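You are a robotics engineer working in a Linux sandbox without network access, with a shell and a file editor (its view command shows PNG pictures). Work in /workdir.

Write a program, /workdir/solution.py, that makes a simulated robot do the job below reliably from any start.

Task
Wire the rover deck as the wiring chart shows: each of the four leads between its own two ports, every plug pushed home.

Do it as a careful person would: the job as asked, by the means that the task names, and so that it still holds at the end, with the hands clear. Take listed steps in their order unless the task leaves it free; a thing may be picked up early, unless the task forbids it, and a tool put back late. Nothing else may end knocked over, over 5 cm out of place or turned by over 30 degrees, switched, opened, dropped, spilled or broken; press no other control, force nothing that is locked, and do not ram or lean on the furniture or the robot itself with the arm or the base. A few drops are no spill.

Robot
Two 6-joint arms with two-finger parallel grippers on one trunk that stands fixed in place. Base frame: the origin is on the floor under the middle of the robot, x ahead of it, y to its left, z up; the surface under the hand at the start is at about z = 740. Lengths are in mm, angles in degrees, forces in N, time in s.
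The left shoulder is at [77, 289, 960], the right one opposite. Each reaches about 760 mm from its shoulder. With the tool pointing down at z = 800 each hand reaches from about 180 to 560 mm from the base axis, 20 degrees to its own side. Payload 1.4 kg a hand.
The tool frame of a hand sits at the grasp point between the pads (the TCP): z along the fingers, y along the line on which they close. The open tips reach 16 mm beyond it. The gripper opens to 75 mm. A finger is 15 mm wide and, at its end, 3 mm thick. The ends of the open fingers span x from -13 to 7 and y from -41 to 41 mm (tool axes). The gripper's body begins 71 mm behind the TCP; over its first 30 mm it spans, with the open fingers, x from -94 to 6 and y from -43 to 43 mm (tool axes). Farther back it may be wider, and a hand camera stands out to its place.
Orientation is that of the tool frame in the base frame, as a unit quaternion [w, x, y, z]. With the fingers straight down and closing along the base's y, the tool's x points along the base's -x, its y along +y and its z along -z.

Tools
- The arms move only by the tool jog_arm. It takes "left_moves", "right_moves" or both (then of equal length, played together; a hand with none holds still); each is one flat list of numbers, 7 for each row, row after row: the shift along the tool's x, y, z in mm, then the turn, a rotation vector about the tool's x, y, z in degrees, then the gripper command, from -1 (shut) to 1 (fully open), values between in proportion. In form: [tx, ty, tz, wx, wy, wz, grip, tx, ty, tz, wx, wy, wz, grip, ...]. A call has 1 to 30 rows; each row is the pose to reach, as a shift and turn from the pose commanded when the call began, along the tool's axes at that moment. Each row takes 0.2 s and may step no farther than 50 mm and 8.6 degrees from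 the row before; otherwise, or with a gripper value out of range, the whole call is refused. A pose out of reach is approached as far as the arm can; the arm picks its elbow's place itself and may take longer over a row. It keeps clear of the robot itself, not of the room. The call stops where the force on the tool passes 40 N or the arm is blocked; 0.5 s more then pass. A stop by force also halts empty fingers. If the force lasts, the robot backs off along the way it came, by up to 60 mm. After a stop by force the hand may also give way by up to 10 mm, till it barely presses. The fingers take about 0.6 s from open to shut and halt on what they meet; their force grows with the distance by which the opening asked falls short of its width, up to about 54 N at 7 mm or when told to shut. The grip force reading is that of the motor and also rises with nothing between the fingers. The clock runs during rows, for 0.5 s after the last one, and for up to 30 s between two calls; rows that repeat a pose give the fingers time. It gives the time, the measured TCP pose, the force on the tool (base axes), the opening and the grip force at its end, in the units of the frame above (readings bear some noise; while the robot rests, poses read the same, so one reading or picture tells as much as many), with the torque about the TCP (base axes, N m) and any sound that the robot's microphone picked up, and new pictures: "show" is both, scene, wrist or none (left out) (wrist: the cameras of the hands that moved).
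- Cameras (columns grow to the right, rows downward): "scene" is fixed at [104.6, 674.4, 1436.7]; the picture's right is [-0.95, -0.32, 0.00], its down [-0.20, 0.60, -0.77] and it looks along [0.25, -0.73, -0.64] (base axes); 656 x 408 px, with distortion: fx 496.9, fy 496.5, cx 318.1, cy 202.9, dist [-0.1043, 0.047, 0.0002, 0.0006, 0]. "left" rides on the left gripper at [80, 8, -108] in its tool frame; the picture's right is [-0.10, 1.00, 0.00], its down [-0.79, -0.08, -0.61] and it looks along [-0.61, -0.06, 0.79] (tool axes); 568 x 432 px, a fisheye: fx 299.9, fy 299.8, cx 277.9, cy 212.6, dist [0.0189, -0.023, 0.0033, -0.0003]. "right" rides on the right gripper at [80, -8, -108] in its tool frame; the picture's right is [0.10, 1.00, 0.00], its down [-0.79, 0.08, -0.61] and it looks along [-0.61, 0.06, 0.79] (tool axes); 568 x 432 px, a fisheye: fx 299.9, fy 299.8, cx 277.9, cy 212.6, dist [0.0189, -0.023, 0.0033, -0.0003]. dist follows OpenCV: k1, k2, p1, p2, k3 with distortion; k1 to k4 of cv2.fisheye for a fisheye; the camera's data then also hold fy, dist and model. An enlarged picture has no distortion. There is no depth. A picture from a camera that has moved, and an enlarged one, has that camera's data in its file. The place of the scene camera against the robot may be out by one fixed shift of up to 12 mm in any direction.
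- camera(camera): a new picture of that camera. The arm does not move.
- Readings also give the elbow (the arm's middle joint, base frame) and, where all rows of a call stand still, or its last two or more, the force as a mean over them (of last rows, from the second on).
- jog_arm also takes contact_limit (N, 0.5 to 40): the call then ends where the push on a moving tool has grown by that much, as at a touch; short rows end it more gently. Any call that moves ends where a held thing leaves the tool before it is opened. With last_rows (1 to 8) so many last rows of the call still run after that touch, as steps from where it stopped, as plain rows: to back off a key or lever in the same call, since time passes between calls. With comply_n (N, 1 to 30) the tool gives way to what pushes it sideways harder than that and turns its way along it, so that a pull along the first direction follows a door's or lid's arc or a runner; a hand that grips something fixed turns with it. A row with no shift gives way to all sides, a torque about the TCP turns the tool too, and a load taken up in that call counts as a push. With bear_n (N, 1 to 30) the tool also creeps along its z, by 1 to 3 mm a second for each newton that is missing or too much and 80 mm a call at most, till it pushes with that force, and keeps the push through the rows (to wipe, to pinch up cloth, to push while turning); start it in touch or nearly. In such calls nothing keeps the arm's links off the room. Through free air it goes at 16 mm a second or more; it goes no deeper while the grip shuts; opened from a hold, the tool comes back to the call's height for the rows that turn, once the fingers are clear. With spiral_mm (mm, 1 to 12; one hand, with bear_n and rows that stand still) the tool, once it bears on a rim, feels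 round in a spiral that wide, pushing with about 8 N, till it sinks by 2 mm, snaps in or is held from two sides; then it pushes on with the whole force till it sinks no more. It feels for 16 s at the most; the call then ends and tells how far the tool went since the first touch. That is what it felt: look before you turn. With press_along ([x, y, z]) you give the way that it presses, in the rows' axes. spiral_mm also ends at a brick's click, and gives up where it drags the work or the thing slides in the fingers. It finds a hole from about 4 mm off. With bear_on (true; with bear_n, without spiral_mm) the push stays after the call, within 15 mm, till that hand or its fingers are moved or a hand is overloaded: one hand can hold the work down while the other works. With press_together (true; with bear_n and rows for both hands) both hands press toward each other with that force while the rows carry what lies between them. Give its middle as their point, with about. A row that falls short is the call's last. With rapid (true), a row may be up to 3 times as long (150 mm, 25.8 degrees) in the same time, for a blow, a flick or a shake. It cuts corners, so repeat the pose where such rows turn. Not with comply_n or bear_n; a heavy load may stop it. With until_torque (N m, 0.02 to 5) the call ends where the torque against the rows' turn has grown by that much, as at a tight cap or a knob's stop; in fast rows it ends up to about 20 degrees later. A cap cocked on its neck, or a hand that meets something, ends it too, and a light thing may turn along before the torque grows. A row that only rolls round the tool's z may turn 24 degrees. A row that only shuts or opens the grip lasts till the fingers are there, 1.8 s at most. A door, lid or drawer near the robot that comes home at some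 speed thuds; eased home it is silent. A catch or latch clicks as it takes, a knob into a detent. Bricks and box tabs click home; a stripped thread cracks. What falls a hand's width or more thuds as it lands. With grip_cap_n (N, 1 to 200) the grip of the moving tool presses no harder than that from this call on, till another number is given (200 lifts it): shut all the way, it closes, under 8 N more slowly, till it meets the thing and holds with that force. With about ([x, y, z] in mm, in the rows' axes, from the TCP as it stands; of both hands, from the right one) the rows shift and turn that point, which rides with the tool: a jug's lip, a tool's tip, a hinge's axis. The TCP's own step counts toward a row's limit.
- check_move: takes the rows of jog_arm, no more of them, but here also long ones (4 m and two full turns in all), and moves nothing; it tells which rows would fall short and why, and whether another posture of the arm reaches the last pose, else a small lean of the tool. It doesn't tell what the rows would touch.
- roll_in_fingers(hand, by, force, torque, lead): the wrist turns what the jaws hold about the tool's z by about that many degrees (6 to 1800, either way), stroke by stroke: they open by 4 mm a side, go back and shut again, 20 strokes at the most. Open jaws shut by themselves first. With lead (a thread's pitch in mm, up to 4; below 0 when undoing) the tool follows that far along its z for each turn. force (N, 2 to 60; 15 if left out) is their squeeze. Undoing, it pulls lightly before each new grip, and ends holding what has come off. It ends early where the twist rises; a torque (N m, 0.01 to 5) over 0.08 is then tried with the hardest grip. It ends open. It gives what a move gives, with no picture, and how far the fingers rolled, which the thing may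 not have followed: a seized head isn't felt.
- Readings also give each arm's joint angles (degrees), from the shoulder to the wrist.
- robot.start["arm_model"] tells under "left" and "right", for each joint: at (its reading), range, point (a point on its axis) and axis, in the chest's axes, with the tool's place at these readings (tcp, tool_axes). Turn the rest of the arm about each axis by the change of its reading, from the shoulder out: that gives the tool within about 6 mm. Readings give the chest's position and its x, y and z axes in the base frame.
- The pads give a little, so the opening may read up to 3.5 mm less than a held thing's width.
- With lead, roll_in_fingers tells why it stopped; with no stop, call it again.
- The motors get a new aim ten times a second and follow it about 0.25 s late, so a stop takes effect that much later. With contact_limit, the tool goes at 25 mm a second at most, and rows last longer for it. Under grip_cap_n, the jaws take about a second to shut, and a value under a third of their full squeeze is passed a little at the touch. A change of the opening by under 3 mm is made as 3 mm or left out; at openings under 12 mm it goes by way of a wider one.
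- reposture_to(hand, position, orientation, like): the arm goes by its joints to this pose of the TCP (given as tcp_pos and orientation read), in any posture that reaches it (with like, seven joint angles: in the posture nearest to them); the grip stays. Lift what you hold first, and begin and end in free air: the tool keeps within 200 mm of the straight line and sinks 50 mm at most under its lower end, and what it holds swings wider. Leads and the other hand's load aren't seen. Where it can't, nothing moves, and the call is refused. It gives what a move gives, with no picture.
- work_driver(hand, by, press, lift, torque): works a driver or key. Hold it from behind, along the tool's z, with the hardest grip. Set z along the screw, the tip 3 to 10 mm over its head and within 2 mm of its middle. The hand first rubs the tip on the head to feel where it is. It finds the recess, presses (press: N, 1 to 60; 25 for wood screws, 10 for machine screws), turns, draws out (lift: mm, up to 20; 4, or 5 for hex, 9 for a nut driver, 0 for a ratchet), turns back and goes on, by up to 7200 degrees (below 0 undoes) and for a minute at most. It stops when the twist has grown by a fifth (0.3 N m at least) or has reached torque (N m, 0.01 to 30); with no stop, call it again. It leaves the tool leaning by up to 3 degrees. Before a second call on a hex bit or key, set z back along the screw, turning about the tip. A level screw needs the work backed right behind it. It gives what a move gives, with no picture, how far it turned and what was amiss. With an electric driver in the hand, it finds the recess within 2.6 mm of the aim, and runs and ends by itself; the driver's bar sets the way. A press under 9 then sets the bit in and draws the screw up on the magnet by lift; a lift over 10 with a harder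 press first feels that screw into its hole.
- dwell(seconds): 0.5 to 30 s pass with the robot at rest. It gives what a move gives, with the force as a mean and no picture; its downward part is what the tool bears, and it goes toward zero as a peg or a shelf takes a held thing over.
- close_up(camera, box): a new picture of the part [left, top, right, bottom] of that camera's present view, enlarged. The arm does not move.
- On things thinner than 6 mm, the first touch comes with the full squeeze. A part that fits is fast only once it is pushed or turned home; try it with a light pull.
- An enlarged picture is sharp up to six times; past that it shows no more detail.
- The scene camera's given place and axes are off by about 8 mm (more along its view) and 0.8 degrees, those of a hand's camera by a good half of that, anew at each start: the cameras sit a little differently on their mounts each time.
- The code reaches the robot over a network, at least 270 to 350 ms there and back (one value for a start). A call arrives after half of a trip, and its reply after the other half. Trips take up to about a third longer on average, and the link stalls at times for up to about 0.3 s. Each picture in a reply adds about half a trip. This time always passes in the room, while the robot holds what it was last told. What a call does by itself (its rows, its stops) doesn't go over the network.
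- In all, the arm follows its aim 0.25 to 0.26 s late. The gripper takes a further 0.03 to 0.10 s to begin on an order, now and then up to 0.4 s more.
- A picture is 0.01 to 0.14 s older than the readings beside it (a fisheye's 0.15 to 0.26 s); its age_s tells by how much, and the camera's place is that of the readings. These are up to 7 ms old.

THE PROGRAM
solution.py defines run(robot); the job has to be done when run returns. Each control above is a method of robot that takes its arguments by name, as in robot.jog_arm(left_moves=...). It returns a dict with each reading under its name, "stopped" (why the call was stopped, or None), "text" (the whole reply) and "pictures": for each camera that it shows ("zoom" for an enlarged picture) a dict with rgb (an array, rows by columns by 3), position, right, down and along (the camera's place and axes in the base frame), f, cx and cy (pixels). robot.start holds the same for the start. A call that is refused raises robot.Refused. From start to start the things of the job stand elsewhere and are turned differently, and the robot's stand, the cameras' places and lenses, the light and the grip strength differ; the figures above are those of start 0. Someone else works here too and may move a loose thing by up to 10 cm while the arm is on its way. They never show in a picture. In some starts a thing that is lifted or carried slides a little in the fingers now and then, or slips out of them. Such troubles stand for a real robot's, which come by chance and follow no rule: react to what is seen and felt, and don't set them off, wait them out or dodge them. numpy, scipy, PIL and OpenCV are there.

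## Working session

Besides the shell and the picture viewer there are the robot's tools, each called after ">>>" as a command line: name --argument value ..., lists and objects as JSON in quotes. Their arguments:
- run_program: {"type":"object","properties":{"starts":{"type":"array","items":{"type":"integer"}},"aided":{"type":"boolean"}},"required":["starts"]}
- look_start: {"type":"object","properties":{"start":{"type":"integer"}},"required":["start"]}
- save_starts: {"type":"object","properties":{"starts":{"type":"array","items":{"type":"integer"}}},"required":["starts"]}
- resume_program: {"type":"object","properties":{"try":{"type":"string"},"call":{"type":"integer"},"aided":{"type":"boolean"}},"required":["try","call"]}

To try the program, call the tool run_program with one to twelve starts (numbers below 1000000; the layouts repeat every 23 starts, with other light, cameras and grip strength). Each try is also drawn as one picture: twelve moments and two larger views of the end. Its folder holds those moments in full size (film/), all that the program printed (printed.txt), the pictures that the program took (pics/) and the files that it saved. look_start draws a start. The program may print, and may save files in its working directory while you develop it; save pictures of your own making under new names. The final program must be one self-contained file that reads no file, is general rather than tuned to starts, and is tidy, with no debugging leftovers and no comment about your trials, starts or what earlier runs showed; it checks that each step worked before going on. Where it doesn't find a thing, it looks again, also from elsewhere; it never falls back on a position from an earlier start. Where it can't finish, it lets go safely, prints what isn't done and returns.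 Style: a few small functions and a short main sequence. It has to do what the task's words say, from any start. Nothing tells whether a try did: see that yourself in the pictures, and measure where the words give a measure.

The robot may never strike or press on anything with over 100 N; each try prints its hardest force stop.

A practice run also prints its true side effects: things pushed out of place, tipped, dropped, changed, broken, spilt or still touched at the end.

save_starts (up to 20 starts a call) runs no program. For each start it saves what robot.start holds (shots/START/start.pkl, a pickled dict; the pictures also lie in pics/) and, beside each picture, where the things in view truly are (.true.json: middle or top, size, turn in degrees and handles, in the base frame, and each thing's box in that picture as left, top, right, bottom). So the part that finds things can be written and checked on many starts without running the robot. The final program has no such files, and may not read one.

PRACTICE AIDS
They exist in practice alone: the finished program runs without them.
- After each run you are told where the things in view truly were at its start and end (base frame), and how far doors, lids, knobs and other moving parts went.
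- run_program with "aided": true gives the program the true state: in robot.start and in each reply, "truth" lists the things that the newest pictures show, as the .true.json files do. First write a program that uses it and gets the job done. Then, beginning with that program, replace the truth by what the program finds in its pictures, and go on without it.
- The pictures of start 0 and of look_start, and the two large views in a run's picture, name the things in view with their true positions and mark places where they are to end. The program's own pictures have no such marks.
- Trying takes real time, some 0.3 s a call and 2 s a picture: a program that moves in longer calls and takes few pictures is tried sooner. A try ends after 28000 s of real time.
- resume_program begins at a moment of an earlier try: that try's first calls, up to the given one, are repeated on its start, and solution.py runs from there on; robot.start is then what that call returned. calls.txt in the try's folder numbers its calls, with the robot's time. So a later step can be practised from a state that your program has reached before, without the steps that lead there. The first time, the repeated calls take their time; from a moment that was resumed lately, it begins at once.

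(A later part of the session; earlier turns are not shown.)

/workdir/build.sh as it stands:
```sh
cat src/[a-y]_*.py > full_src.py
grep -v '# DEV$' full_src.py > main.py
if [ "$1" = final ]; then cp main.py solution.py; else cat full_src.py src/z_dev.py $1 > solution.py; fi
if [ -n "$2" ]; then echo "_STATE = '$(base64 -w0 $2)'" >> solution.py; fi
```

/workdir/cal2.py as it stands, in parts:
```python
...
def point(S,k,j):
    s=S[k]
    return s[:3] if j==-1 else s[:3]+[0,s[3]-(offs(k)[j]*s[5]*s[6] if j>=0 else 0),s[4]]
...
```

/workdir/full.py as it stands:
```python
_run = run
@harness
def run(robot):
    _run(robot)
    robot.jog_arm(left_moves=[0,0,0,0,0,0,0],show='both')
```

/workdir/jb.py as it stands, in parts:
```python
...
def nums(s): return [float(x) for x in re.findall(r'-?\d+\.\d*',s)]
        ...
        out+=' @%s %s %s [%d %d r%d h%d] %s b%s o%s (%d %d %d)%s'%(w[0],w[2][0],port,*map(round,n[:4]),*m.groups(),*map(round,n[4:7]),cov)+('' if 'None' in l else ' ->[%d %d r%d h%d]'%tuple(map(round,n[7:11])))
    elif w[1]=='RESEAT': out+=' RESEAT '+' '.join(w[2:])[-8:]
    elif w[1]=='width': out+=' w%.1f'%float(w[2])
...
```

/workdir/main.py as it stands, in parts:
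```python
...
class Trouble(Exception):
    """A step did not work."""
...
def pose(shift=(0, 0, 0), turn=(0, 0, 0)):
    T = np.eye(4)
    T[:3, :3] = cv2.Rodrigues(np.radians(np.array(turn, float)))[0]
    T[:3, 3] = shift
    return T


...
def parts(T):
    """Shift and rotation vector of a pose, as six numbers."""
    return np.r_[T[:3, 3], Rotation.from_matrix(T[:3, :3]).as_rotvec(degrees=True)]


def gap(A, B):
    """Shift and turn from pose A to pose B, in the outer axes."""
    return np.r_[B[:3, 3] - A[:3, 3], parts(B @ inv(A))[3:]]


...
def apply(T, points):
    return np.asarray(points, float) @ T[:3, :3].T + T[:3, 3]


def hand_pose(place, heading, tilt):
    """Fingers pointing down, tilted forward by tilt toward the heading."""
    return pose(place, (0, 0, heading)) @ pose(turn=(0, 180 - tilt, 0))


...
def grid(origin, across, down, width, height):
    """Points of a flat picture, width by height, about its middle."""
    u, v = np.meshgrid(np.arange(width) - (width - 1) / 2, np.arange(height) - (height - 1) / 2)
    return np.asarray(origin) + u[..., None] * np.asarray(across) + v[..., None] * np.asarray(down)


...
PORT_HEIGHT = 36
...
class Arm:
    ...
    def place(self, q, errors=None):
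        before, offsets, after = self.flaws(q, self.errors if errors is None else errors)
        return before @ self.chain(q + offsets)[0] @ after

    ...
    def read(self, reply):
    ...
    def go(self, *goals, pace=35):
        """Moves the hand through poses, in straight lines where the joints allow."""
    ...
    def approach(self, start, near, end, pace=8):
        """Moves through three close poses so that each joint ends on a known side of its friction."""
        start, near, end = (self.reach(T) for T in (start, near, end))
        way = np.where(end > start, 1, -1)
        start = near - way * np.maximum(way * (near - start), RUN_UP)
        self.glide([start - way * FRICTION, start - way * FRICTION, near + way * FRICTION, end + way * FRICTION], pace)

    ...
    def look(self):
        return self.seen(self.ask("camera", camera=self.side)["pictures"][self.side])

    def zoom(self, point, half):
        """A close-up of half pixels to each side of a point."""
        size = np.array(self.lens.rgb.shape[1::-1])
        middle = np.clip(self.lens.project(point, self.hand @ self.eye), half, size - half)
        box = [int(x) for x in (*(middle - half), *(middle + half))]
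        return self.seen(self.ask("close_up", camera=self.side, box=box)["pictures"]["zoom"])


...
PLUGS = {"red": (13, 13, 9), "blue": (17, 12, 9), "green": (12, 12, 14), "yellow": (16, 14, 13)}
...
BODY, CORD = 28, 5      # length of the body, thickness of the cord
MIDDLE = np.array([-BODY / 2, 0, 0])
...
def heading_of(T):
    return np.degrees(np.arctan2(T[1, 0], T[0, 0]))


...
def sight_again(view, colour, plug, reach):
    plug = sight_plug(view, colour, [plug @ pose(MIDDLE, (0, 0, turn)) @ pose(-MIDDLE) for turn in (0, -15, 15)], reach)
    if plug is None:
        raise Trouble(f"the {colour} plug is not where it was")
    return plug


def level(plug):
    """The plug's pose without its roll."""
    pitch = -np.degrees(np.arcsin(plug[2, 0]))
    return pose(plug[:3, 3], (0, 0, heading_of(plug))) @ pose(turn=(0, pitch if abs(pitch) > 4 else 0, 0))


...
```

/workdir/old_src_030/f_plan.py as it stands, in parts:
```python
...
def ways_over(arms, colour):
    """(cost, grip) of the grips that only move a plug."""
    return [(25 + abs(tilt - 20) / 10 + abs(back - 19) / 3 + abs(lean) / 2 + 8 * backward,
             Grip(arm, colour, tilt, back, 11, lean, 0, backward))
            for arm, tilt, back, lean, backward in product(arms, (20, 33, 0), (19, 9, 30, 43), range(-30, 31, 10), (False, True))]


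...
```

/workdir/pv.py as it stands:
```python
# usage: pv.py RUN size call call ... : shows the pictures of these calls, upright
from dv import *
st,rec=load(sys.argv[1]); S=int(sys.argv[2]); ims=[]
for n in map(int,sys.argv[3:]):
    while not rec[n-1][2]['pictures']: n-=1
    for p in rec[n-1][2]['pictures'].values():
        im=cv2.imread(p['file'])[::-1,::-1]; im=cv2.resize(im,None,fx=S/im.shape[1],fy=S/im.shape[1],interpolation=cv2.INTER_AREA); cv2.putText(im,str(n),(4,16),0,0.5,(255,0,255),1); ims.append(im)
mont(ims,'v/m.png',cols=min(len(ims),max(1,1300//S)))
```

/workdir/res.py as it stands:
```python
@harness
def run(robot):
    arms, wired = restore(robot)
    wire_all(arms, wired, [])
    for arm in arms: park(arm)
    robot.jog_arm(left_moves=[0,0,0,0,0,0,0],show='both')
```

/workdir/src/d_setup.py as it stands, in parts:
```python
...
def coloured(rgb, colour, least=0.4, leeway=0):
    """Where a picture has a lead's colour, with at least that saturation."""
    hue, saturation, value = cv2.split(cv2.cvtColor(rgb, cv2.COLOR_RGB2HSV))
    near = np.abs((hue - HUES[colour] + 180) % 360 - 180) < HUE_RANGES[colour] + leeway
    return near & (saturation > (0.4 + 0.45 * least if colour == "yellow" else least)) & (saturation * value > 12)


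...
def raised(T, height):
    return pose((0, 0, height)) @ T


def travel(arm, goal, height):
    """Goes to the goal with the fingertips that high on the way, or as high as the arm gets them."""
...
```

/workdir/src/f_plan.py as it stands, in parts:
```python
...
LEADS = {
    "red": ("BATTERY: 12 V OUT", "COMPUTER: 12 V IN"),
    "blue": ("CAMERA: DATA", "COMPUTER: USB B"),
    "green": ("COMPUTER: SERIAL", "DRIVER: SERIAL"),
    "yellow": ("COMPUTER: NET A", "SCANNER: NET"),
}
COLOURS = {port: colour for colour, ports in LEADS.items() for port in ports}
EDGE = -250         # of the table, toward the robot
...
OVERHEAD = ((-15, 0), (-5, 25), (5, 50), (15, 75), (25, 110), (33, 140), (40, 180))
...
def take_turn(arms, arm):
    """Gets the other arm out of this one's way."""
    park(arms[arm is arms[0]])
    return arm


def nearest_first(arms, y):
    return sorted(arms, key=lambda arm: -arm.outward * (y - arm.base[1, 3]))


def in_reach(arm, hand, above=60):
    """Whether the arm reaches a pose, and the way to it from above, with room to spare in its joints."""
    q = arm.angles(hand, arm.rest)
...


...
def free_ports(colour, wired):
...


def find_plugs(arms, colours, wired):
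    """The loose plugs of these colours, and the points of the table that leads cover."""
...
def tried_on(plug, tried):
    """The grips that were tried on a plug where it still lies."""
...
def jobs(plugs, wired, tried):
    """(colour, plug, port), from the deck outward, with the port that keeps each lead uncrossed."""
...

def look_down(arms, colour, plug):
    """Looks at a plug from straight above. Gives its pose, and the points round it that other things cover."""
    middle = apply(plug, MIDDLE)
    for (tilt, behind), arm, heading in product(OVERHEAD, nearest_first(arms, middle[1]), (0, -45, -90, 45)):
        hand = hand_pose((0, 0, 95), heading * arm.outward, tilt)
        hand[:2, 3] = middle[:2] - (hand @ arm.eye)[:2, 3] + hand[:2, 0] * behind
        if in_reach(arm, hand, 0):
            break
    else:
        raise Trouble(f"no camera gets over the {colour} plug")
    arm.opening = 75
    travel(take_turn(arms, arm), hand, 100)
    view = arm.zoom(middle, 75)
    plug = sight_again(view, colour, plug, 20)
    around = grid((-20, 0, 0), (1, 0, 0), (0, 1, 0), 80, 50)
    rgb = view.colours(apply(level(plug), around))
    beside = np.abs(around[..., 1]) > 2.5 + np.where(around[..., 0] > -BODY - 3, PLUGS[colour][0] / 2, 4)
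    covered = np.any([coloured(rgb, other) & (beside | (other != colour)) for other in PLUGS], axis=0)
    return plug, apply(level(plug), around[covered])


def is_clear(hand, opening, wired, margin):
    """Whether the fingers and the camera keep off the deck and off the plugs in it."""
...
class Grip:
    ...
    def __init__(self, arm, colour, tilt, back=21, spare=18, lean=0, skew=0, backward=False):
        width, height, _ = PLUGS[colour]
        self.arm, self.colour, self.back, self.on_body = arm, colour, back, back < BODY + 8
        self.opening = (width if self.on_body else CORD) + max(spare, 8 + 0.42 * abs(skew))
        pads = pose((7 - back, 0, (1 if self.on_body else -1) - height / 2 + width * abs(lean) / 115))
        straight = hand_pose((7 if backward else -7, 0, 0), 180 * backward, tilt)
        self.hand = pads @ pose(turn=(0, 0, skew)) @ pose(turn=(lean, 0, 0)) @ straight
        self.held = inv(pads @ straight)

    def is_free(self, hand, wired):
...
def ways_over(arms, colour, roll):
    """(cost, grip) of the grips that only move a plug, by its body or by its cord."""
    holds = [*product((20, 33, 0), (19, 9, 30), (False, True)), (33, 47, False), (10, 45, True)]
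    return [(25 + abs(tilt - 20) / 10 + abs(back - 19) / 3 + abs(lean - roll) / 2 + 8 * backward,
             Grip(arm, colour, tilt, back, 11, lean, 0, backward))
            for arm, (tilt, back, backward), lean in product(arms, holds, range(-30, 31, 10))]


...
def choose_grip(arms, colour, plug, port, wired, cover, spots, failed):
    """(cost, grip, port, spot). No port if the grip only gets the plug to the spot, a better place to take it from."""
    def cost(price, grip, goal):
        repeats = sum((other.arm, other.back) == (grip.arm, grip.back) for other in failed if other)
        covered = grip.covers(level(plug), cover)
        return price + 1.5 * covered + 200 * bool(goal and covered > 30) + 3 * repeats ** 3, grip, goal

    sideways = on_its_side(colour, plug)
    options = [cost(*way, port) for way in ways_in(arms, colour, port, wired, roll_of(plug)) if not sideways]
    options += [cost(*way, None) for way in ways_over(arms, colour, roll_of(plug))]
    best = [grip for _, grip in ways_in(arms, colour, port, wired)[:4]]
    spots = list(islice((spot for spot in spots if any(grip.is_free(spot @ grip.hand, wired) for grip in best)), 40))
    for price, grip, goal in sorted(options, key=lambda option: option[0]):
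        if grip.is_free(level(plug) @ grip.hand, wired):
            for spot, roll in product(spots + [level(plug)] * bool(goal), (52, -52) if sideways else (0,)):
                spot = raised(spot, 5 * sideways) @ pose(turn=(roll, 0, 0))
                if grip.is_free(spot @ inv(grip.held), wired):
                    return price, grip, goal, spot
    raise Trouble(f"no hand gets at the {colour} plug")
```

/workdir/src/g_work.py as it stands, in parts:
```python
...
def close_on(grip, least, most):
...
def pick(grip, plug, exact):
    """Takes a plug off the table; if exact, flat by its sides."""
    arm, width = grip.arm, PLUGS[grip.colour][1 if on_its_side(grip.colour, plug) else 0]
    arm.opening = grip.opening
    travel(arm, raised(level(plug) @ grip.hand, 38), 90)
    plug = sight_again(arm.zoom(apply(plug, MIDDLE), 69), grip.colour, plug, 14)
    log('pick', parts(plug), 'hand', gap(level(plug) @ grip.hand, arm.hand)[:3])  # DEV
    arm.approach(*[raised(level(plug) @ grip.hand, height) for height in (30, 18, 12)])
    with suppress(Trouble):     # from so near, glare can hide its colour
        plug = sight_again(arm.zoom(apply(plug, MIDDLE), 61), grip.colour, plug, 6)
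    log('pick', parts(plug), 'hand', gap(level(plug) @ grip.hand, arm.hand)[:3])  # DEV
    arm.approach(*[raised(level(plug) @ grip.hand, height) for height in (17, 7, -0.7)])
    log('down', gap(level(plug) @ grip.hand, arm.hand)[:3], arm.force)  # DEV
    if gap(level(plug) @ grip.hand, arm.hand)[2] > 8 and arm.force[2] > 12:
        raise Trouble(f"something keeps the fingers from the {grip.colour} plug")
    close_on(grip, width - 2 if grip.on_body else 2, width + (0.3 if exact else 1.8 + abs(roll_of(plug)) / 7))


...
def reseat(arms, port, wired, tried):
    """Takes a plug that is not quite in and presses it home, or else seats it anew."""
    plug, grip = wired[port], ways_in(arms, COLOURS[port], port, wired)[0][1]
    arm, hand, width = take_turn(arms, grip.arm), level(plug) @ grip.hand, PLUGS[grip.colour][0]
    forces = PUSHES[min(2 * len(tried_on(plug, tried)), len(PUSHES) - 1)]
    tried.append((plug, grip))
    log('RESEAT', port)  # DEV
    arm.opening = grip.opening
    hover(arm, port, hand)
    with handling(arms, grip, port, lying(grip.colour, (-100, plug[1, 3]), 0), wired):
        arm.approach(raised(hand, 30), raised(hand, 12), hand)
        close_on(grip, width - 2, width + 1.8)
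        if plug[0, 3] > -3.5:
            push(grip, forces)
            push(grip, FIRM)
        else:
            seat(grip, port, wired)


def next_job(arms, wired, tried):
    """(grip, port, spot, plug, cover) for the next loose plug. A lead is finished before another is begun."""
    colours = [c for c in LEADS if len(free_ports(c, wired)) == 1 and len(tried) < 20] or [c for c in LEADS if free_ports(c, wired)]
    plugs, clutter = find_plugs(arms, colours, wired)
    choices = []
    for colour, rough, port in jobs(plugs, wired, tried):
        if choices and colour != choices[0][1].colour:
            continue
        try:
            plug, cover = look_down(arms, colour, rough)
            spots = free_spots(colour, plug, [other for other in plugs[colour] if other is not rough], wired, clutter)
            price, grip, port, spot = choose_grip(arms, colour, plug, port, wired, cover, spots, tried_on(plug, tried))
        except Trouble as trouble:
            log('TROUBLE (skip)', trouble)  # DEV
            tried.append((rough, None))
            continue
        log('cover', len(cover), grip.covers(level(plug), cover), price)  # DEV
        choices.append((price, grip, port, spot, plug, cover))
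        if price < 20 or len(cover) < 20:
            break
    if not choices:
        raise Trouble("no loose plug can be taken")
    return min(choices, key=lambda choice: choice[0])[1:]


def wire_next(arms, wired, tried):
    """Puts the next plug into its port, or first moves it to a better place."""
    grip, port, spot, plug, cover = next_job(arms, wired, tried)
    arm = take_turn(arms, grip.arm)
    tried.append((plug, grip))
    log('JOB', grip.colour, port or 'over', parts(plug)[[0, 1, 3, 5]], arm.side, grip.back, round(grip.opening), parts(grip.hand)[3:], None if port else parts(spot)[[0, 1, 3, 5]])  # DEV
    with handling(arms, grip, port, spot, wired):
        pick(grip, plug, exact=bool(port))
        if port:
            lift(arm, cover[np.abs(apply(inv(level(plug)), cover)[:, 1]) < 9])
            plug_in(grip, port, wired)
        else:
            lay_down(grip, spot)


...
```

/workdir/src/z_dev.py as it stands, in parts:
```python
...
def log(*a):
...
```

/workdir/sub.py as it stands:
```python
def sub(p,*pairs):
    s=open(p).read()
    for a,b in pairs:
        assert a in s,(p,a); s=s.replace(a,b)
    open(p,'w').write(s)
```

View /workdir/v/m.png

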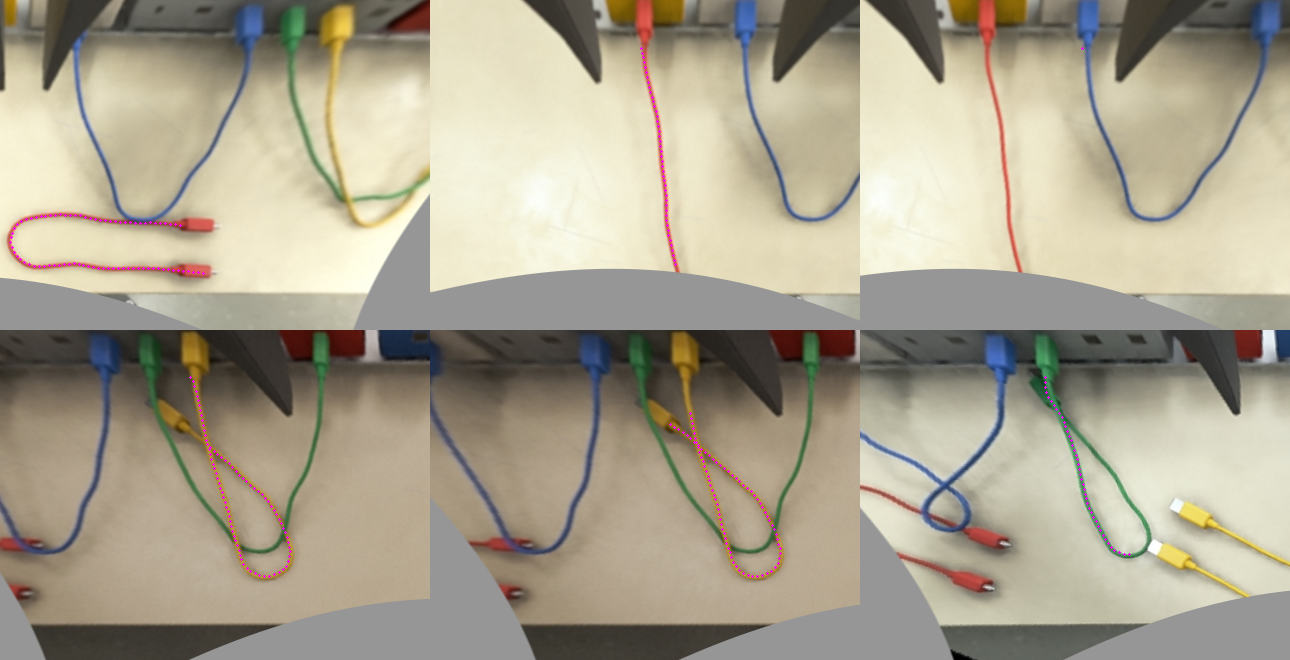

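```bash
cd /workdir && cat > e2.py <<'E'
from sub import sub
sub('src/f_plan.py',
('''def look_down(arms, colour, plug):
    """Looks at a plug from straight above. Gives its pose, and the points round it that other things cover."""
    middle = apply(plug, MIDDLE)
    for (tilt, behind), arm, heading in product(OVERHEAD, nearest_first(arms, middle[1]), (0, -45, -90, 45)):
        hand = hand_pose((0, 0, 95), heading * arm.outward, tilt)
        hand[:2, 3] = middle[:2] - (hand @ arm.eye)[:2, 3] + hand[:2, 0] * behind
        if in_reach(arm, hand, 0):
            break
    else:
        raise Trouble(f"no camera gets over the {colour} plug")
    arm.opening = 75
    travel(take_turn(arms, arm), hand, 100)
    view = arm.zoom(middle, 75)
    plug = sight_again(view, colour, plug, 20)
    around = grid((-20, 0, 0), (1, 0, 0), (0, 1, 0), 80, 50)
    rgb = view.colours(apply(level(plug), around))
    beside = np.abs(around[..., 1]) > 2.5 + np.where(around[..., 0] > -BODY - 3, PLUGS[colour][0] / 2, 4)
    covered = np.any([coloured(rgb, other) & (beside | (other != colour)) for other in PLUGS], axis=0)
    return plug, apply(level(plug), around[covered])
''','''def go_over(arms, point, height):
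    """Brings a camera straight above a point, or as near to that as it gets. Gives its arm."""
    for (tilt, behind), arm, heading in product(OVERHEAD, nearest_first(arms, point[1]), (0, -45, -90, 45)):
        hand = hand_pose((0, 0, height), heading * arm.outward, tilt)
        hand[:2, 3] = point[:2] - (hand @ arm.eye)[:2, 3] + hand[:2, 0] * behind
        if in_reach(arm, hand, 0):
            arm.opening = 75
            travel(take_turn(arms, arm), hand, 100)
            return arm
    raise Trouble("no camera gets over the lead")


def other_leads(view, colour, points, own):
    """The points at which a lead is seen, but for this colour where it is expected."""
    rgb = view.colours(points)
    return points[np.any([coloured(rgb, other) & (~own | (other != colour)) for other in PLUGS], axis=0)]


def look_down(arms, colour, plug):
    """Looks at a plug from above. Gives its pose, and the points round it that other leads cover."""
    view = go_over(arms, apply(plug, MIDDLE), 95).zoom(apply(plug, MIDDLE), 75)
    plug = sight_again(view, colour, plug, 20)
    around = grid((-20, 0, 0), (1, 0, 0), (0, 1, 0), 80, 50)
    own = np.abs(around[..., 1]) <= 2.5 + np.where(around[..., 0] > -BODY - 3, PLUGS[colour][0] / 2, 4)
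    return plug, other_leads(view, colour, apply(level(plug), around), own)
'''),
('''        self.arm, self.colour, self.back, self.on_body = arm, colour, back, back < BODY + 8
        self.opening = (width if self.on_body else CORD) + max(spare, 8 + 0.42 * abs(skew))
        pads = pose((7 - back, 0, (1 if self.on_body else -1) - height / 2 + width * abs(lean) / 115))
''','''        self.arm, self.colour, self.back = arm, colour, back
        self.opening = width + max(spare, 8 + 0.42 * abs(skew))
        pads = pose((7 - back, 0, 1 - height / 2 + width * abs(lean) / 115))
'''),
('''    """(cost, grip) of the grips that only move a plug, by its body or by its cord."""
    holds = [*product((20, 33, 0), (19, 9, 30), (False, True)), (33, 47, False), (10, 45, True)]
''','''    """(cost, grip) of the grips that only move a plug."""
'''),
("for arm, (tilt, back, backward), lean in product(arms, holds, range(-30, 31, 10))]",
 "for arm, tilt, back, backward, lean in product(arms, (20, 33, 0), (19, 9, 30), (False, True), range(-30, 31, 10))]"),
('''    for price, grip, goal in sorted(options, key=lambda option: option[0]):
        if grip.is_free(level(plug) @ grip.hand, wired):
''','''    for price, grip, goal in sorted(options, key=lambda option: option[0]):
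        if price < 80 and grip.is_free(level(plug) @ grip.hand, wired):
'''),
)
sub('src/g_work.py',
("close_on(grip, width - 2 if grip.on_body else 2, width +","close_on(grip, width - 2, width +"),
('''def next_job(arms, wired, tried):
    """(grip, port, spot, plug, cover) for the next loose plug. A lead is finished before another is begun."""
    colours = [c for c in LEADS if len(free_ports(c, wired)) == 1 and len(tried) < 20] or [c for c in LEADS if free_ports(c, wired)]
    plugs, clutter = find_plugs(arms, colours, wired)
    choices = []
    for colour, rough, port in jobs(plugs, wired, tried):
        if choices and colour != choices[0][1].colour:
            continue
        try:
''','''def next_job(arms, plugs, clutter, wired, tried):
    """(grip, port, spot, plug, cover) for a plug of the next lead, or None if no hand gets at one."""
    choices, todo = [], list(jobs(plugs, wired, tried))
    for colour, rough, port in (job for job in todo if job[0] == todo[0][0]):
        try:
'''),
('''    if not choices:
        raise Trouble("no loose plug can be taken")
    return min(choices, key=lambda choice: choice[0])[1:]
''','''    return min(choices, key=lambda choice: choice[0])[1:] if choices else None
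'''),
('''    """Puts the next plug into its port, or first moves it to a better place."""
    grip, port, spot, plug, cover = next_job(arms, wired, tried)
    arm = take_turn(arms, grip.arm)
''','''    """Puts the next plug into its port, or first moves it to a better place. A begun lead goes first."""
    begun = [colour for colour in LEADS if len(free_ports(colour, wired)) == 1]
    colours = begun if begun and len(tried) < 24 else [colour for colour in LEADS if free_ports(colour, wired)]
    plugs, clutter = find_plugs(arms, colours, wired)
    ends = [job[:2] for job in jobs(plugs, wired, tried)] + [(COLOURS[port], wired[port]) for port in wired if COLOURS[port] in begun]
    if not ends:
        raise Trouble("no loose plug is to be seen")
    job = next_job(arms, plugs, clutter, wired, tried)
    if job is None:
        return tug(arms, *ends[0], wired, tried)
    grip, port, spot, plug, cover = job
    arm = take_turn(arms, grip.arm)
'''),
)
open('src/f_tug.py','w').write('''# ---------------------------------------------------------------- fetching a plug by its cord

def follow(view, colour, plug):
    """Poses along a plug's cord, 5 mm apart and facing the plug, as if all of it lay on the table."""
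    eye, tail = view.camera[:3, 3], apply(plug, (-BODY - 9, 0, 0))
    path = [pose(tail + (tail - eye) * (tail[2] - CORD / 2) / (eye - tail)[2], (0, 0, heading_of(plug)))]
    strip, lost = grid((-8, 0, 0), (1, 0, 0), (0, 1, 0), 14, 5).reshape(-1, 3), 0
    while lost < 6 and len(path) < 100 and path[-1][0, 3] > EDGE + 5:
        steps = np.array(list(product((-1.5, 0, 1.5) if len(path) > 1 else range(-8, 9, 2), range(-40, 41, 5))))
        ways = [path[-1] @ pose((0, side, 0), (0, 0, turn)) for side, turn in steps]
        shares = coloured(view.colours(np.array([apply(way, strip) for way in ways])), colour).mean(1)
        best = np.argmax(shares - np.abs(steps) @ [0.03, 0.005])
        path.append(ways[best] @ pose((-5, 0, 0)))
        lost = 0 if shares[best] > 0.4 else lost + 1
    return path[:len(path) - lost]


def pulls(view, colour, plug, tried):
    """(cost, poses) of the ways to pull a point of the cord so that the loose plug comes into the open.

    plug is that one or, where it isn't seen, the lead's wired one. What hangs over the edge is hoisted.
    """
    path, unseen = follow(view, colour, plug), plug[2, 3] > PORT_HEIGHT - 5
    hanging = unseen and path[-1][0, 3] < EDGE + 40
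    if unseen:
        path = [T @ pose(turn=(0, 0, 180)) for T in path[::-1]][0 if hanging else 7:]
    around, side = grid((0, 0, 0), (1, 0, 0), (0, 1, 0), 36, 34), np.sign(plug[1, 3])
    for i, hold in enumerate(path[3:26]):
        if EDGE + 18 < hold[0, 3] < -85:
            crowd = len(other_leads(view, colour, apply(hold, around), np.abs(around[..., 1]) < 6))
            if hanging:
                way = [pose((-80, (hold[1, 3] + plug[1, 3]) / 2, 170), (0, 0, 180)),
                       pose((-110, plug[1, 3] + 110 * side, 8), (0, 0, 180 + 30 * side))]
            else:
                way = [pose(hold[:3, 3] - apply(path[0], (16, 0, -5))) @ hold]
                way[0][0, 3] = np.clip(way[0][0, 3], EDGE + 25, -70)
            yield 5 * i + crowd + 50 * len(tried_on(hold, tried)), [hold, *way]


def tug(arms, colour, plug, wired, tried):
    """Draws a plug that no hand gets at into the open, by a free stretch of its cord."""
    view = go_over(arms, apply(plug, (-200 if plug[2, 3] > PORT_HEIGHT - 5 else -100, 0, 0)), 130).look()
    ways = [way for _, way in sorted(pulls(view, colour, plug, tried), key=lambda pull: pull[0])]
    log('TUG', colour, parts(plug), len(ways))  # DEV
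    for way, tilt, arm, turn in product(ways, (0, 15), nearest_first(arms, plug[1, 3]), (0, 180)):
        hands = [T @ hand_pose((0, 0, -CORD / 2), turn, tilt) for T in way]
        if all(is_clear(hand, 24, wired, 3) and in_reach(arm, hand, 30) for hand in hands):
            break
    else:
        raise Trouble(f"no hand gets at the {colour} lead")
    log('PULL', arm.side, tilt, turn, [parts(T)[[0, 1, 2, 5]] for T in way])  # DEV
    tried.append((way[0], None))
    arm.opening = 24
    travel(take_turn(arms, arm), raised(hands[0], 40), 90)
    try:
        arm.approach(*[raised(hands[0], height) for height in (30, 10, -4)])
        log('down', gap(hands[0], arm.hand)[:3], arm.force)  # DEV
        arm.zoom(arm.hand[:3, 3], 100)  # DEV
        arm.grip(0)
        log('width', arm.width)  # DEV
        if not 1 < arm.width < 12:
            raise Trouble(f"the fingers missed the {colour} cord")
        arm.go(*hands[1:], pace=15)
        arm.look()  # DEV
    finally:
        arm.grip(24)
        arm.go(raised(arm.hand, 50))


''')
s=open('jb.py').read()
s=s.replace("    elif w[1]=='RESEAT'","    elif w[1]=='PULL': out+=' @%s TUG %s'%(w[0],' '.join(w[2:5]))+str([round(x) for x in nums(l[l.index('['):])])\n    elif w[1]=='RESEAT'")
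open('jb.py','w').write(s)
E
python3 e2.py; sh build.sh full.py; ls src; sed -i '/^def follow/,/return path/d' t23.py; python3 t23.py; sh build.sh res.py runs/034_start39/cp_8.pkl
```

```text
a_base.py
b_deck.py
c_arm.py
d_setup.py
e_plug.py
f_plan.py
f_tug.py
g_work.py
z_dev.py
034_start39 285 red 400 [-239.47   36.62    2.5     0.      0.     87.  ]
034_start39 314 red 225 [-230.37  231.57    2.5     0.      0.     15.  ]
034_start39 314 blue 10 [-18.21 163.27   2.5    0.     0.     0.  ]
034_start33 206 yellow 465 [ -41.04   -8.04    2.5    -0.     -0.   -150.  ]
034_start33 206 yellow 485 [  34.12  -34.24    2.5    -0.     -0.   -173.  ]
034_start32 254 green 215 [-189.98  -78.73    2.5     0.      0.     95.  ]
```

>>> resume_program --try "runs/034_start39" --call 312

```text
start 39: the program ran to its end; ended at 966 s after 124 calls; force stops 0; side effects: none; picture: runs/035_start39/film.png
truly, at the start (base frame, mm): red deck lead middle [272.0, 155.0, 743.0]; red plug middle [244.0, 47.0, 746.0], turned 177.0 degrees; red plug middle [290.0, 45.0, 746.0], turned 177.0 degrees; blue deck lead middle [359.0, 251.0, 743.0]; blue plug middle [382.0, 142.0, 746.0], turned -156.0 degrees; blue plug middle [424.0, 161.0, 746.0], turned -156.0 degrees; green deck lead middle [453.0, -113.0, 743.0]; green plug middle [398.0, -13.0, 746.0], turned 17.0 degrees; green plug middle [442.0, 1.0, 746.0], turned 17.0 degrees; yellow deck lead middle [279.0, -201.0, 743.0]; yellow plug middle [266.0, -79.0, 747.0], turned -5.0 degrees; yellow plug middle [312.0, -82.0, 747.0], turned -5.0 degrees
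truly, at the end (base frame, mm): red deck lead middle [364.0, 184.0, 764.0]; red plug middle [466.0, 100.0, 776.0], turned -90.0 degrees; red plug middle [466.0, 262.0, 776.0], turned -90.0 degrees; blue deck lead middle [364.0, 97.0, 760.0]; blue plug middle [466.0, 20.0, 776.0], turned -90.0 degrees; blue plug middle [466.0, 175.0, 776.0], turned -89.0 degrees; green deck lead middle [369.0, -115.0, 760.0]; green plug middle [468.0, -20.0, 776.0], turned -89.0 degrees; green plug middle [468.0, -172.0, 776.0], turned -90.0 degrees; yellow deck lead middle [362.0, -149.0, 760.0]; yellow plug middle [468.0, -60.0, 776.0], turned -90.0 degrees; yellow plug middle [468.0, -260.0, 777.0], turned -90.0 degrees; gps receiver middle [410.0, 520.0, 748.0], turned -90.0 degrees; teal mailer right inner wall middle [373.0, 617.0, 741.0], turned to 0.0 degrees (shut 90.0, open 0.0); teal mailer right wall top middle [373.0, 649.0, 741.0], turned to 0.0 degrees (shut 90.0, open 0.0); teal mailer right front ear middle [291.0, 691.0, 741.0], turned to -0.0 degrees (shut 90.0, open 0.0)
truly, parts that move: teal mailer right inner wall turns from 90 (shut) to 0 (open) degrees: 0 at the start, 0 to 0 on the way, 0 at the end; teal mailer right wall top turns from 90 (shut) to 0 (open) degrees: 0 at the start, 0 to 0 on the way, 0 at the end; teal mailer right front ear turns from 90 (shut) to 0 (open) degrees: -0 at the start, -0 to -0 on the way, -0 at the end; teal mailer right outer wall turns from 90 (shut) to 0 (open) degrees: -0 at the start, -0 to -0 on the way, -0 at the end; teal mailer right back ear turns from 90 (shut) to 0 (open) degrees: 0 at the start, 0 to 0 on the way, 0 at the end
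```

```bash
cd /workdir && python3 jb.py 035_start39; grep -A12 "TUG" runs/035_start39/log.txt | head -30; n=$(grep PULL runs/035_start39/log.txt | head -1 | cut -d' ' -f1); python3 pv.py 035_start39 430 $n $((n+4)) $((n+5)) $((n+7)) $((n+8)) $((n+12))
```

```text
0 cp0 cand cand cand cand cand cand cand @37 TUG left 0 180[-229, 228, 2, -165, -80, 245, 170, 180, -110, 373, 8, -150] w1.9
46 cp1 @51 r 12 V [-185 197 r1 h-113] l b21 o31 (0 147 0) w12.2 |-13.2 |-4.8SS =>-0.4(1.0)
76 cp2 =>0.2(1.0) =>-0.1(1.0) =>0.0(1.0) =>-0.2(1.0) =>-0.0(1.0) =>-0.8(1.0) =>-0.2(1.0) =>-0.5(1.0)
94 cp3 RESEAT  12 V IN w11.6 =>-0.4(1.0)
104 cp4 =>0.2(1.0) =>-0.1(1.0) =>0.0(1.0) =>-0.2(1.0) =>-0.2(1.0) =>-0.6(1.0) =>-0.3(1.0) =>-0.7(1.0)
37 TUG red [ -0.42 262.66  36.27  -1.05   4.15   0.43] 22
37 PULL left 0 180 [array([-229.26,  228.23,    2.5 , -164.61]), array([-80.  , 245.44, 170.  , 180.  ]), array([-110.  ,  372.66,    8.  , -150.  ])]
39 REPLY None ["left hand out of reach, approached as far as the arm can: row 9 (row 9: the arm would meet the robot's body; short by 6.0 mm and 0.0 degrees)"]
39 down [-2.84 -0.35  7.35] [-1.   2.  12.6]
41 width 1.9
46 CHECKPOINT 1
51 cover 0 0 0.0
51 JOB red COMPUTER: 12 V IN [-184.63  197.1     0.92 -112.92] left 21 31 [  0. 147.   0.] None
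54 pick [-182.86  196.75   10.93    0.17   -0.93 -112.46] hand [-3.48  1.12 43.22]
56 pick [-181.2   196.85   11.21    0.44   -1.16 -112.42] hand [-2.88 -0.17 17.31]
57 down [-2.16 -0.52  4.38] [ 0.  -0.9  0.7]
58 width 12.2
60 held 0.57 [-19.03   0.22  -1.49  -0.63 147.31  -0.46] 11.9
```

View /workdir/v/m.png

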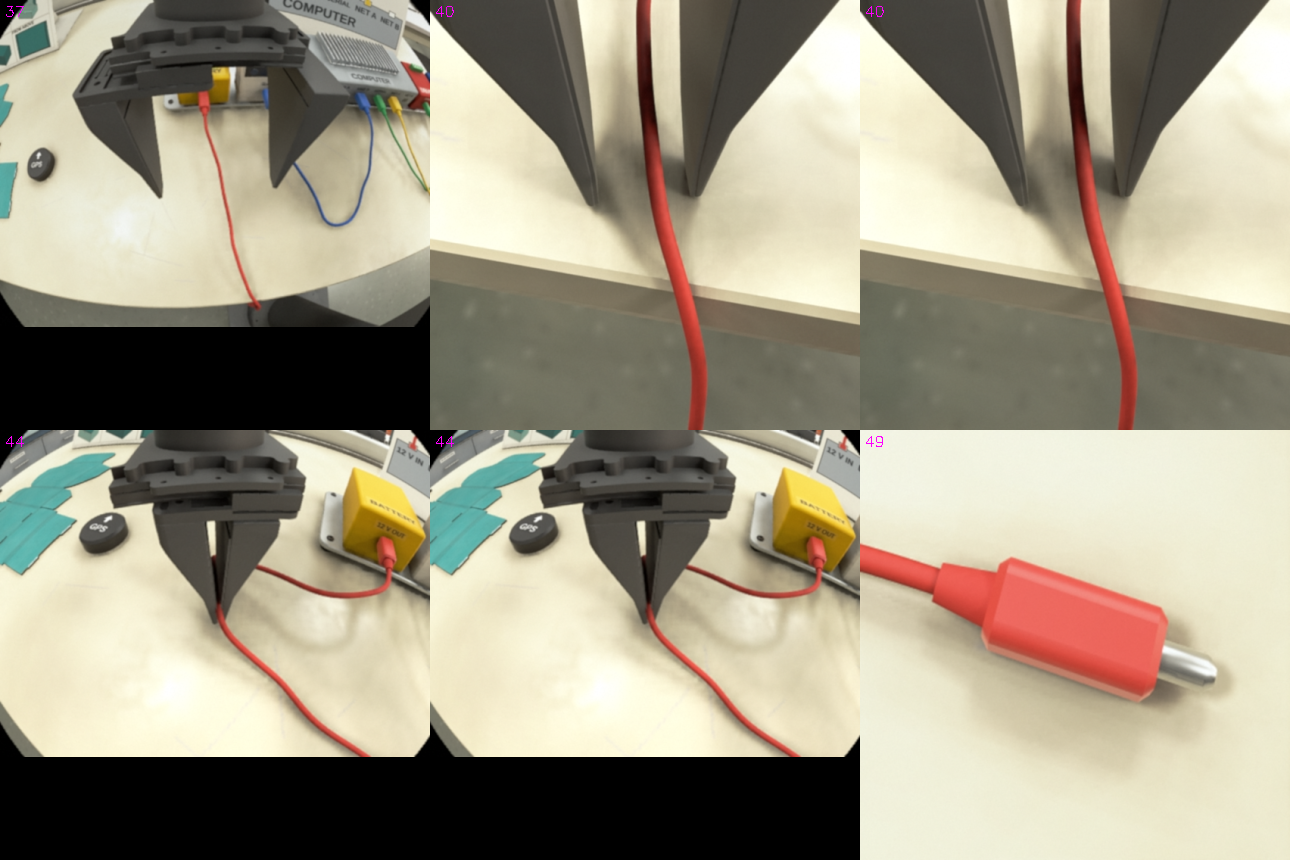

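```bash
cd /workdir && cat > e3.py <<'E'
from sub import sub
sub('src/f_tug.py',
("for way in ways])), colour).mean(1)","for way in ways])), colour, 0.28).mean(1)"),
("shares[best] > 0.4","shares[best] > 0.3"),
("(30, 10, -4)","(30, 10, -6)"),
("if not 1 < arm.width < 12","if not 0.5 < arm.width < 12"))
E
python3 e3.py; sh build.sh full.py; python3 t23.py; sh build.sh res.py runs/034_start32/cp_5.pkl
```

```text
034_start39 285 red 400 [-233.15   36.82    2.5     0.      0.     92.  ]
034_start39 314 red 230 [-235.08  230.23    2.5     0.      0.     15.  ]
034_start39 314 blue 290 [-122.69   32.18    2.5     0.      0.    140.  ]
034_start33 206 yellow 470 [ -37.04   -5.9     2.5    -0.     -0.   -155.  ]
034_start33 206 yellow 485 [ 32.17 -34.46   2.5    0.     0.   157.  ]
034_start32 254 green 475 [  28.88   17.34    2.5    -0.     -0.   -180.  ]
```

>>> resume_program --try "runs/034_start32" --call 234

```text
start 32: the program ran to its end; ended at 1154 s after 297 calls; force stops 2, the hardest at 47 N; side effects: none; picture: runs/036_start32/film.png
truly, at the start (base frame, mm): red deck lead middle [325.0, 275.0, 743.0]; red plug middle [265.0, 180.0, 746.0], turned 160.0 degrees; red plug middle [308.0, 164.0, 746.0], turned 160.0 degrees; blue deck lead middle [411.0, 345.0, 743.0]; blue plug middle [401.0, 233.0, 746.0], turned -173.0 degrees; blue plug middle [447.0, 239.0, 746.0], turned -173.0 degrees; green deck lead middle [476.0, -2.0, 743.0]; green plug middle [394.0, 77.0, 746.0], turned 34.0 degrees; green plug middle [432.0, 103.0, 746.0], turned 34.0 degrees; yellow deck lead middle [253.0, -136.0, 743.0]; yellow plug middle [290.0, -18.0, 747.0], turned -28.0 degrees; yellow plug middle [330.0, -40.0, 747.0], turned -28.0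 degrees
truly, at the end (base frame, mm): red deck lead middle [401.0, 292.0, 795.0]; red plug middle [466.0, 200.0, 776.0], turned -90.0 degrees; red plug middle [466.0, 362.0, 776.0], turned -90.0 degrees; blue deck lead middle [386.0, 206.0, 759.0]; blue plug middle [466.0, 274.0, 776.0], turned -88.0 degrees; blue plug middle [466.0, 120.0, 776.0], turned -91.0 degrees; green deck lead middle [363.0, 2.0, 759.0]; green plug middle [468.0, 80.0, 776.0], turned -90.0 degrees; green plug middle [468.0, -72.0, 776.0], turned -90.0 degrees; yellow deck lead middle [359.0, -58.0, 758.0]; yellow plug middle [468.0, 40.0, 776.0], turned -90.0 degrees; yellow plug middle [468.0, -160.0, 776.0], turned -90.0 degrees; gps receiver middle [410.0, 620.0, 748.0], turned -90.0 degrees; teal mailer right inner wall middle [374.0, 717.0, 741.0], turned to 0.0 degrees (shut 90.0, open 0.0)
truly, parts that move: teal mailer right inner wall turns from 90 (shut) to 0 (open) degrees: 0 at the start, 0 to 0 on the way, 0 at the end; teal mailer right wall top turns from 90 (shut) to 0 (open) degrees: 0 at the start, 0 to 0 on the way, 0 at the end; teal mailer right outer wall turns from 90 (shut) to 0 (open) degrees: -0 at the start, -0 to -0 on the way, -0 at the end
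```

```bash
cd /workdir && python3 jb.py 036_start32; sh build.sh res.py runs/034_start33/cp_5.pkl
```

```text
0 cp0 !no hand gets at the green plug @12 TUG left 0 180[-100, -43, 2, 34, -157, -94, 8, 34] w1.8
21 cp1 @30 g DRIVE [-39 -48 r1 h16] r b21 o30 (0 147 0) w11.2 |-21.0 |-5.9 |-5.0SS =>0.1(1.0)
56 cp2 @69 y NET A [-188 -110 r2 h62] r b21 o26 (0 147 0) w15.1 |-19.2 |-4.5SS =>-0.3(1.0)
93 cp3 !no hand gets at the yellow plug @101 TUG right 0 180[-209, -100, 2, -68, -225, -43, 8, -68] w1.8
110 cp4 @120 y over [-166 -143 r0 h-43] l b9 o27 (0 160 0) c33 ->[-161 -186 r0 h-50] w15.5
130 cp5 @136 y SCANN [-164 -183 r0 h-49] r b21 o34 (0 147 0) w15.1 |-19.5 |-1.7SS =>0.5(1.0)
160 cp6 @167 r BATTE [-179 49 r0 h-110] l b21 o31 (0 147 0) w11.9 |-16.0SS =>-0.3(1.0)
190 cp7 cand cand cand cand cand @220 TUG left 0 180[-230, 138, 2, -180, -80, 200, 170, 180, -110, 373, 8, -150] w2.2
229 cp8 @234 r over [-177 272 r-1 h-150] l b19 o24 (-177 0 31) ->[-126 236 r0 h-75] w11.9
245 cp9 @251 r 12 V [-148 230 r0 h-123] l b21 o31 (-34 146 -5) w12.2 |-15.1 |-5.9SS =>0.0(1.0)
277 cp10 =>0.6(0.9) =>0.3(1.0) =>-0.3(1.0) =>-0.3(1.0) =>0.3(1.0) =>0.0(1.0) =>-0.5(1.0) =>-0.4(1.0)
```

>>> resume_program --try "runs/034_start33" --call 204

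```text
start 33: the program ran to its end; ended at 765 s after 143 calls; force stops 0; side effects: none; picture: runs/037_start33/film.png
truly, at the start (base frame, mm): red deck lead middle [359.0, 195.0, 743.0]; red plug middle [306.0, 97.0, 746.0], turned 163.0 degrees; red plug middle [350.0, 84.0, 746.0], turned 163.0 degrees; blue deck lead middle [440.0, 148.0, 743.0]; blue plug middle [438.0, 37.0, 746.0], turned -169.0 degrees; blue plug middle [483.0, 46.0, 746.0], turned -169.0 degrees; green deck lead middle [440.0, -289.0, 743.0]; green plug middle [455.0, -174.0, 746.0], turned -18.0 degrees; green plug middle [498.0, -192.0, 746.0], turned -22.0 degrees; yellow deck lead middle [400.0, -189.0, 743.0]; yellow plug middle [414.0, -68.0, 747.0], turned -15.0 degrees; yellow plug middle [458.0, -81.0, 747.0], turned -18.0 degrees
truly, at the end (base frame, mm): red deck lead middle [415.0, 132.0, 759.0]; red plug middle [516.0, 50.0, 776.0], turned -90.0 degrees; red plug middle [516.0, 212.0, 776.0], turned -90.0 degrees; blue deck lead middle [414.0, 47.0, 759.0]; blue plug middle [516.0, -30.0, 776.0], turned -91.0 degrees; blue plug middle [516.0, 125.0, 776.0], turned -89.0 degrees; green deck lead middle [414.0, -151.0, 757.0]; green plug middle [518.0, -70.0, 776.0], turned -90.0 degrees; green plug middle [518.0, -222.0, 776.0], turned -90.0 degrees; yellow deck lead middle [434.0, -210.0, 761.0]; yellow plug middle [518.0, -110.0, 776.0], turned -90.0 degrees; yellow plug middle [518.0, -310.0, 776.0], turned -91.0 degrees; gps receiver middle [460.0, 470.0, 748.0], turned -90.0 degrees; teal mailer right inner wall middle [424.0, 567.0, 741.0], turned to 0.0 degrees (shut 90.0, open 0.0); teal mailer right wall top middle [424.0,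 599.0, 741.0], turned to 0.0 degrees (shut 90.0, open 0.0); teal mailer right front ear middle [341.0, 641.0, 741.0], turned to -0.0 degrees (shut 90.0, open 0.0)
truly, parts that move: teal mailer right inner wall turns from 90 (shut) to 0 (open) degrees: 0 at the start, 0 to 0 on the way, 0 at the end; teal mailer right wall top turns from 90 (shut) to 0 (open) degrees: 0 at the start, 0 to 0 on the way, 0 at the end; teal mailer right front ear turns from 90 (shut) to 0 (open) degrees: -0 at the start, -0 to -0 on the way, -0 at the end
```

```bash
cd /workdir && python3 jb.py 037_start33
```

```text
0 cp0 !no hand gets at the yellow plug @9 TUG right 0 0[-119, -91, 2, 47, -181, -158, 8, 47] w2.0
17 cp1 @22 y over [-41 -54 r0 h39] r b30 o27 (0 147 0) c21 ->[-101 11 r0 h50] w15.7
32 cp2 @37 y SCANN [-99 -5 r-1 h48] r b21 o26 (0 147 0) c7 w15.1 |-18.3 |-3.7SS =>-0.3(1.0)
61 cp3 @69 r BATTE [-183 120 r0 h-93] l b25 o23 (0 147 0) w11.9 |-14.4SS =>-0.2(1.0)
93 cp4 @98 r 12 V [-226 132 r0 h-94] l b21 o31 (0 147 0) w12.2 |-15.9 |-5.8SS =>-0.1(0.9)
123 cp5 =>0.1(1.0) =>0.2(1.0) =>-0.2(1.0) =>-0.1(1.0) =>0.2(1.0) =>0.1(0.9) =>-0.1(1.0) =>-0.5(0.9)
```

```bash
cd /workdir && awk '$1>=53 && $1<=115' runs/034_start32/log.txt | grep -v " reg " | cut -c1-150; python3 pv.py 034_start32 325 66 69 71 73 75 79 82 90 && python3 jb.py 034_start43 | cut -c1-230 | grep '!'; python3 jb.py 034_start40 | cut -c1-230 | grep '!\|RESEAT'; grep -h "REPLY stop" runs/034_start40/log.txt | cut -c1-200
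```

```text
53 cover 0 0 5.833333333333334
53 JOB blue CAMERA: DATA [-30.52 125.38   0.91 -82.73] left 21 35 [  4.26 141.55  12.38] None
55 pick [-31.02 125.06   5.59   0.82  -0.12 -82.64] hand [-1.32  0.6  38.38]
57 pick [-30.98 126.13   6.02   0.37  -0.61 -82.61] hand [-1.36 -1.11 12.2 ]
58 down [-0.69 -0.51  2.18] [-3.2 -1.   5.2]
59 width 16.2
61 held 0.87 [-20.98   0.06  -3.84   0.21 142.09   0.02] 16.2
64 held 0.91 [-20.85   0.11  -3.88  -0.17 141.82   0.26] 15.8
67 held 0.84 [-20.71   0.09  -3.93  -0.18 142.21   0.39] 15.8
67 at [-17.45  -0.58  -1.88  -0.31  -1.07   0.16] model [-16.99   1.12  -1.29]
71 push 
72 held 0.84 [-20.65   0.08  -3.93  -0.18 141.09   0.42] 15.8
72 at [-5.77 -0.14  0.85 -0.03  2.06 -0.37] model [-4.77  0.34  1.41]
73 push 
74 held 0.83 [-20.52   0.06  -3.99   0.   140.93   0.42] 15.8
74 at [-5.21 -0.11  0.81 -0.1   2.14 -0.06] model [-4.35 -0.27  0.97]
75 REPLY stopped in row 7 (left hand): the arm was blocked; the commanded pose is now the measured one []
75 push 
76 held 0.82 [-20.4    0.06  -4.01   0.08 140.75   0.48] 15.8
76 at [-5.31 -0.1   0.93 -0.34  2.57  0.17] model [-4.24 -1.    2.17]
77 REPLY stopped in row 7 (left hand): the arm was blocked; the commanded pose is now the measured one []
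77 push 
78 held 0.32 [-20.62   0.09  -4.35   0.32 140.45   0.96] 16.9
78 at [-4.5  -0.52  9.83 -1.21  0.57  0.31] model [ 1.09  0.32 22.  ]
80 held 0.29 [-20.7    0.22  -4.66   0.48 140.16   1.35] 15.8
80 at [-15.33  -4.32 -11.16  -0.93   1.42   0.28] model [-14.86  -2.78  -9.95]
84 push 
85 held 0.31 [-20.63   0.21  -4.68   0.33 140.     1.24] 15.8
85 at [-3.71  2.11 -4.64 -0.76  2.37 -0.03] model [-3.02  2.18 -4.32]
87 held 0.30 [-20.56   0.23  -4.73   0.23 139.94   1.37] 15.8
87 at [-15.83  -4.97 -12.09  -0.62   1.24  -0.14] model [-15.57  -3.33 -11.16]
91 push 
92 held 0.44 [-21.     0.27  -5.2   -0.97 147.27   1.36] 15.8
92 at [-4.08 -2.68 -1.44 -1.44 -5.04 -1.63] model [-3.37 -0.18 -0.59]
93 REPLY stopped in row 7 (left hand): the force on the tool passed its limit at 47 N (the readings are from after the stop); the commanded pose is no
93 push 
94 held 0.30 [-20.11   0.28  -4.83  -1.21 147.17   1.37] 15.8
94 at [  0.41  -3.4   49.93  -1.96 -10.27  -0.68] model [ 2.23 -2.74 50.67]
96 held 0.36 [-19.67   0.21  -4.73  -1.58 147.18   1.  ] 15.8
96 at [-9.07 -2.16  2.32  0.25 -2.41 -0.24] model [-8.53 -0.45  2.57]
100 push 
101 held 0.33 [-19.35   0.2   -4.59  -1.71 147.12   0.48] 15.8
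101 at [-0.95  2.18  1.48 -0.18 -1.91 -0.31] model [-0.22  2.24  1.88]
102 REPLY stopped in row 7 (left hand): the arm was blocked (hand on something outside); the commanded pose is now the measured one []
102 push 
103 held 0.33 [-19.07   0.2   -4.61  -1.77 147.29   0.23] 15.8
103 at [ 4.51  1.35 52.25  0.15 -5.65 -0.98] model [ 8.73  1.27 52.17]
105 held 0.34 [-18.85   0.18  -4.6   -1.92 147.41  -0.11] 15.8
105 at [ 2.79  3.18 44.91  0.6  -4.94  0.58] model [ 3.23  3.21 45.  ]
107 REPLY stopped in row 7 (left hand): the force on the tool passed its limit at 40 N (the readings are from after the stop); the commanded pose is n
115 inspect CAMERA: DATA 0.00 [0. 0. 0. 0. 0. 0.]
115 TROUBLE the left arm halted: stopped in row 7 (left hand): the force on the tool passed its limit at 40 N (the readings are from after the stop); 
115 CHECKPOINT 1
38 cp0 @50 g SERIA [-39 -108 r2 h-105] r b21 o30 (-27 146 22) w11.3 |-27.8 |-13.5 |-19.6 |-13.1 |-18.1 |-12.5 |-17.2 |-14.7 |-17.4 |-15.2 |-18.8 |-14.5 =>none !green plug does not enter COMPUTER: SERIAL
333 cp8 @338 y over [-163 -71 r1 h62] r b47 o16 (4 147 13) ->[-121 -64 r0 h50] w0.0 !fingers did not close on the yellow plug alone
71 REPLY stopped in row 7 (right hand): the arm was blocked; the commanded pose is now the measured one ['heard: snap']
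107 REPLY stopped in row 7 (right hand): the force on the tool passed its limit at 40 N (the readings are from after the stop); the commanded pose is now the measured one ['heard: snap']
164 REPLY stopped in row 7 (left hand): the arm was blocked; the commanded pose is now the measured one ['heard: snap']
```

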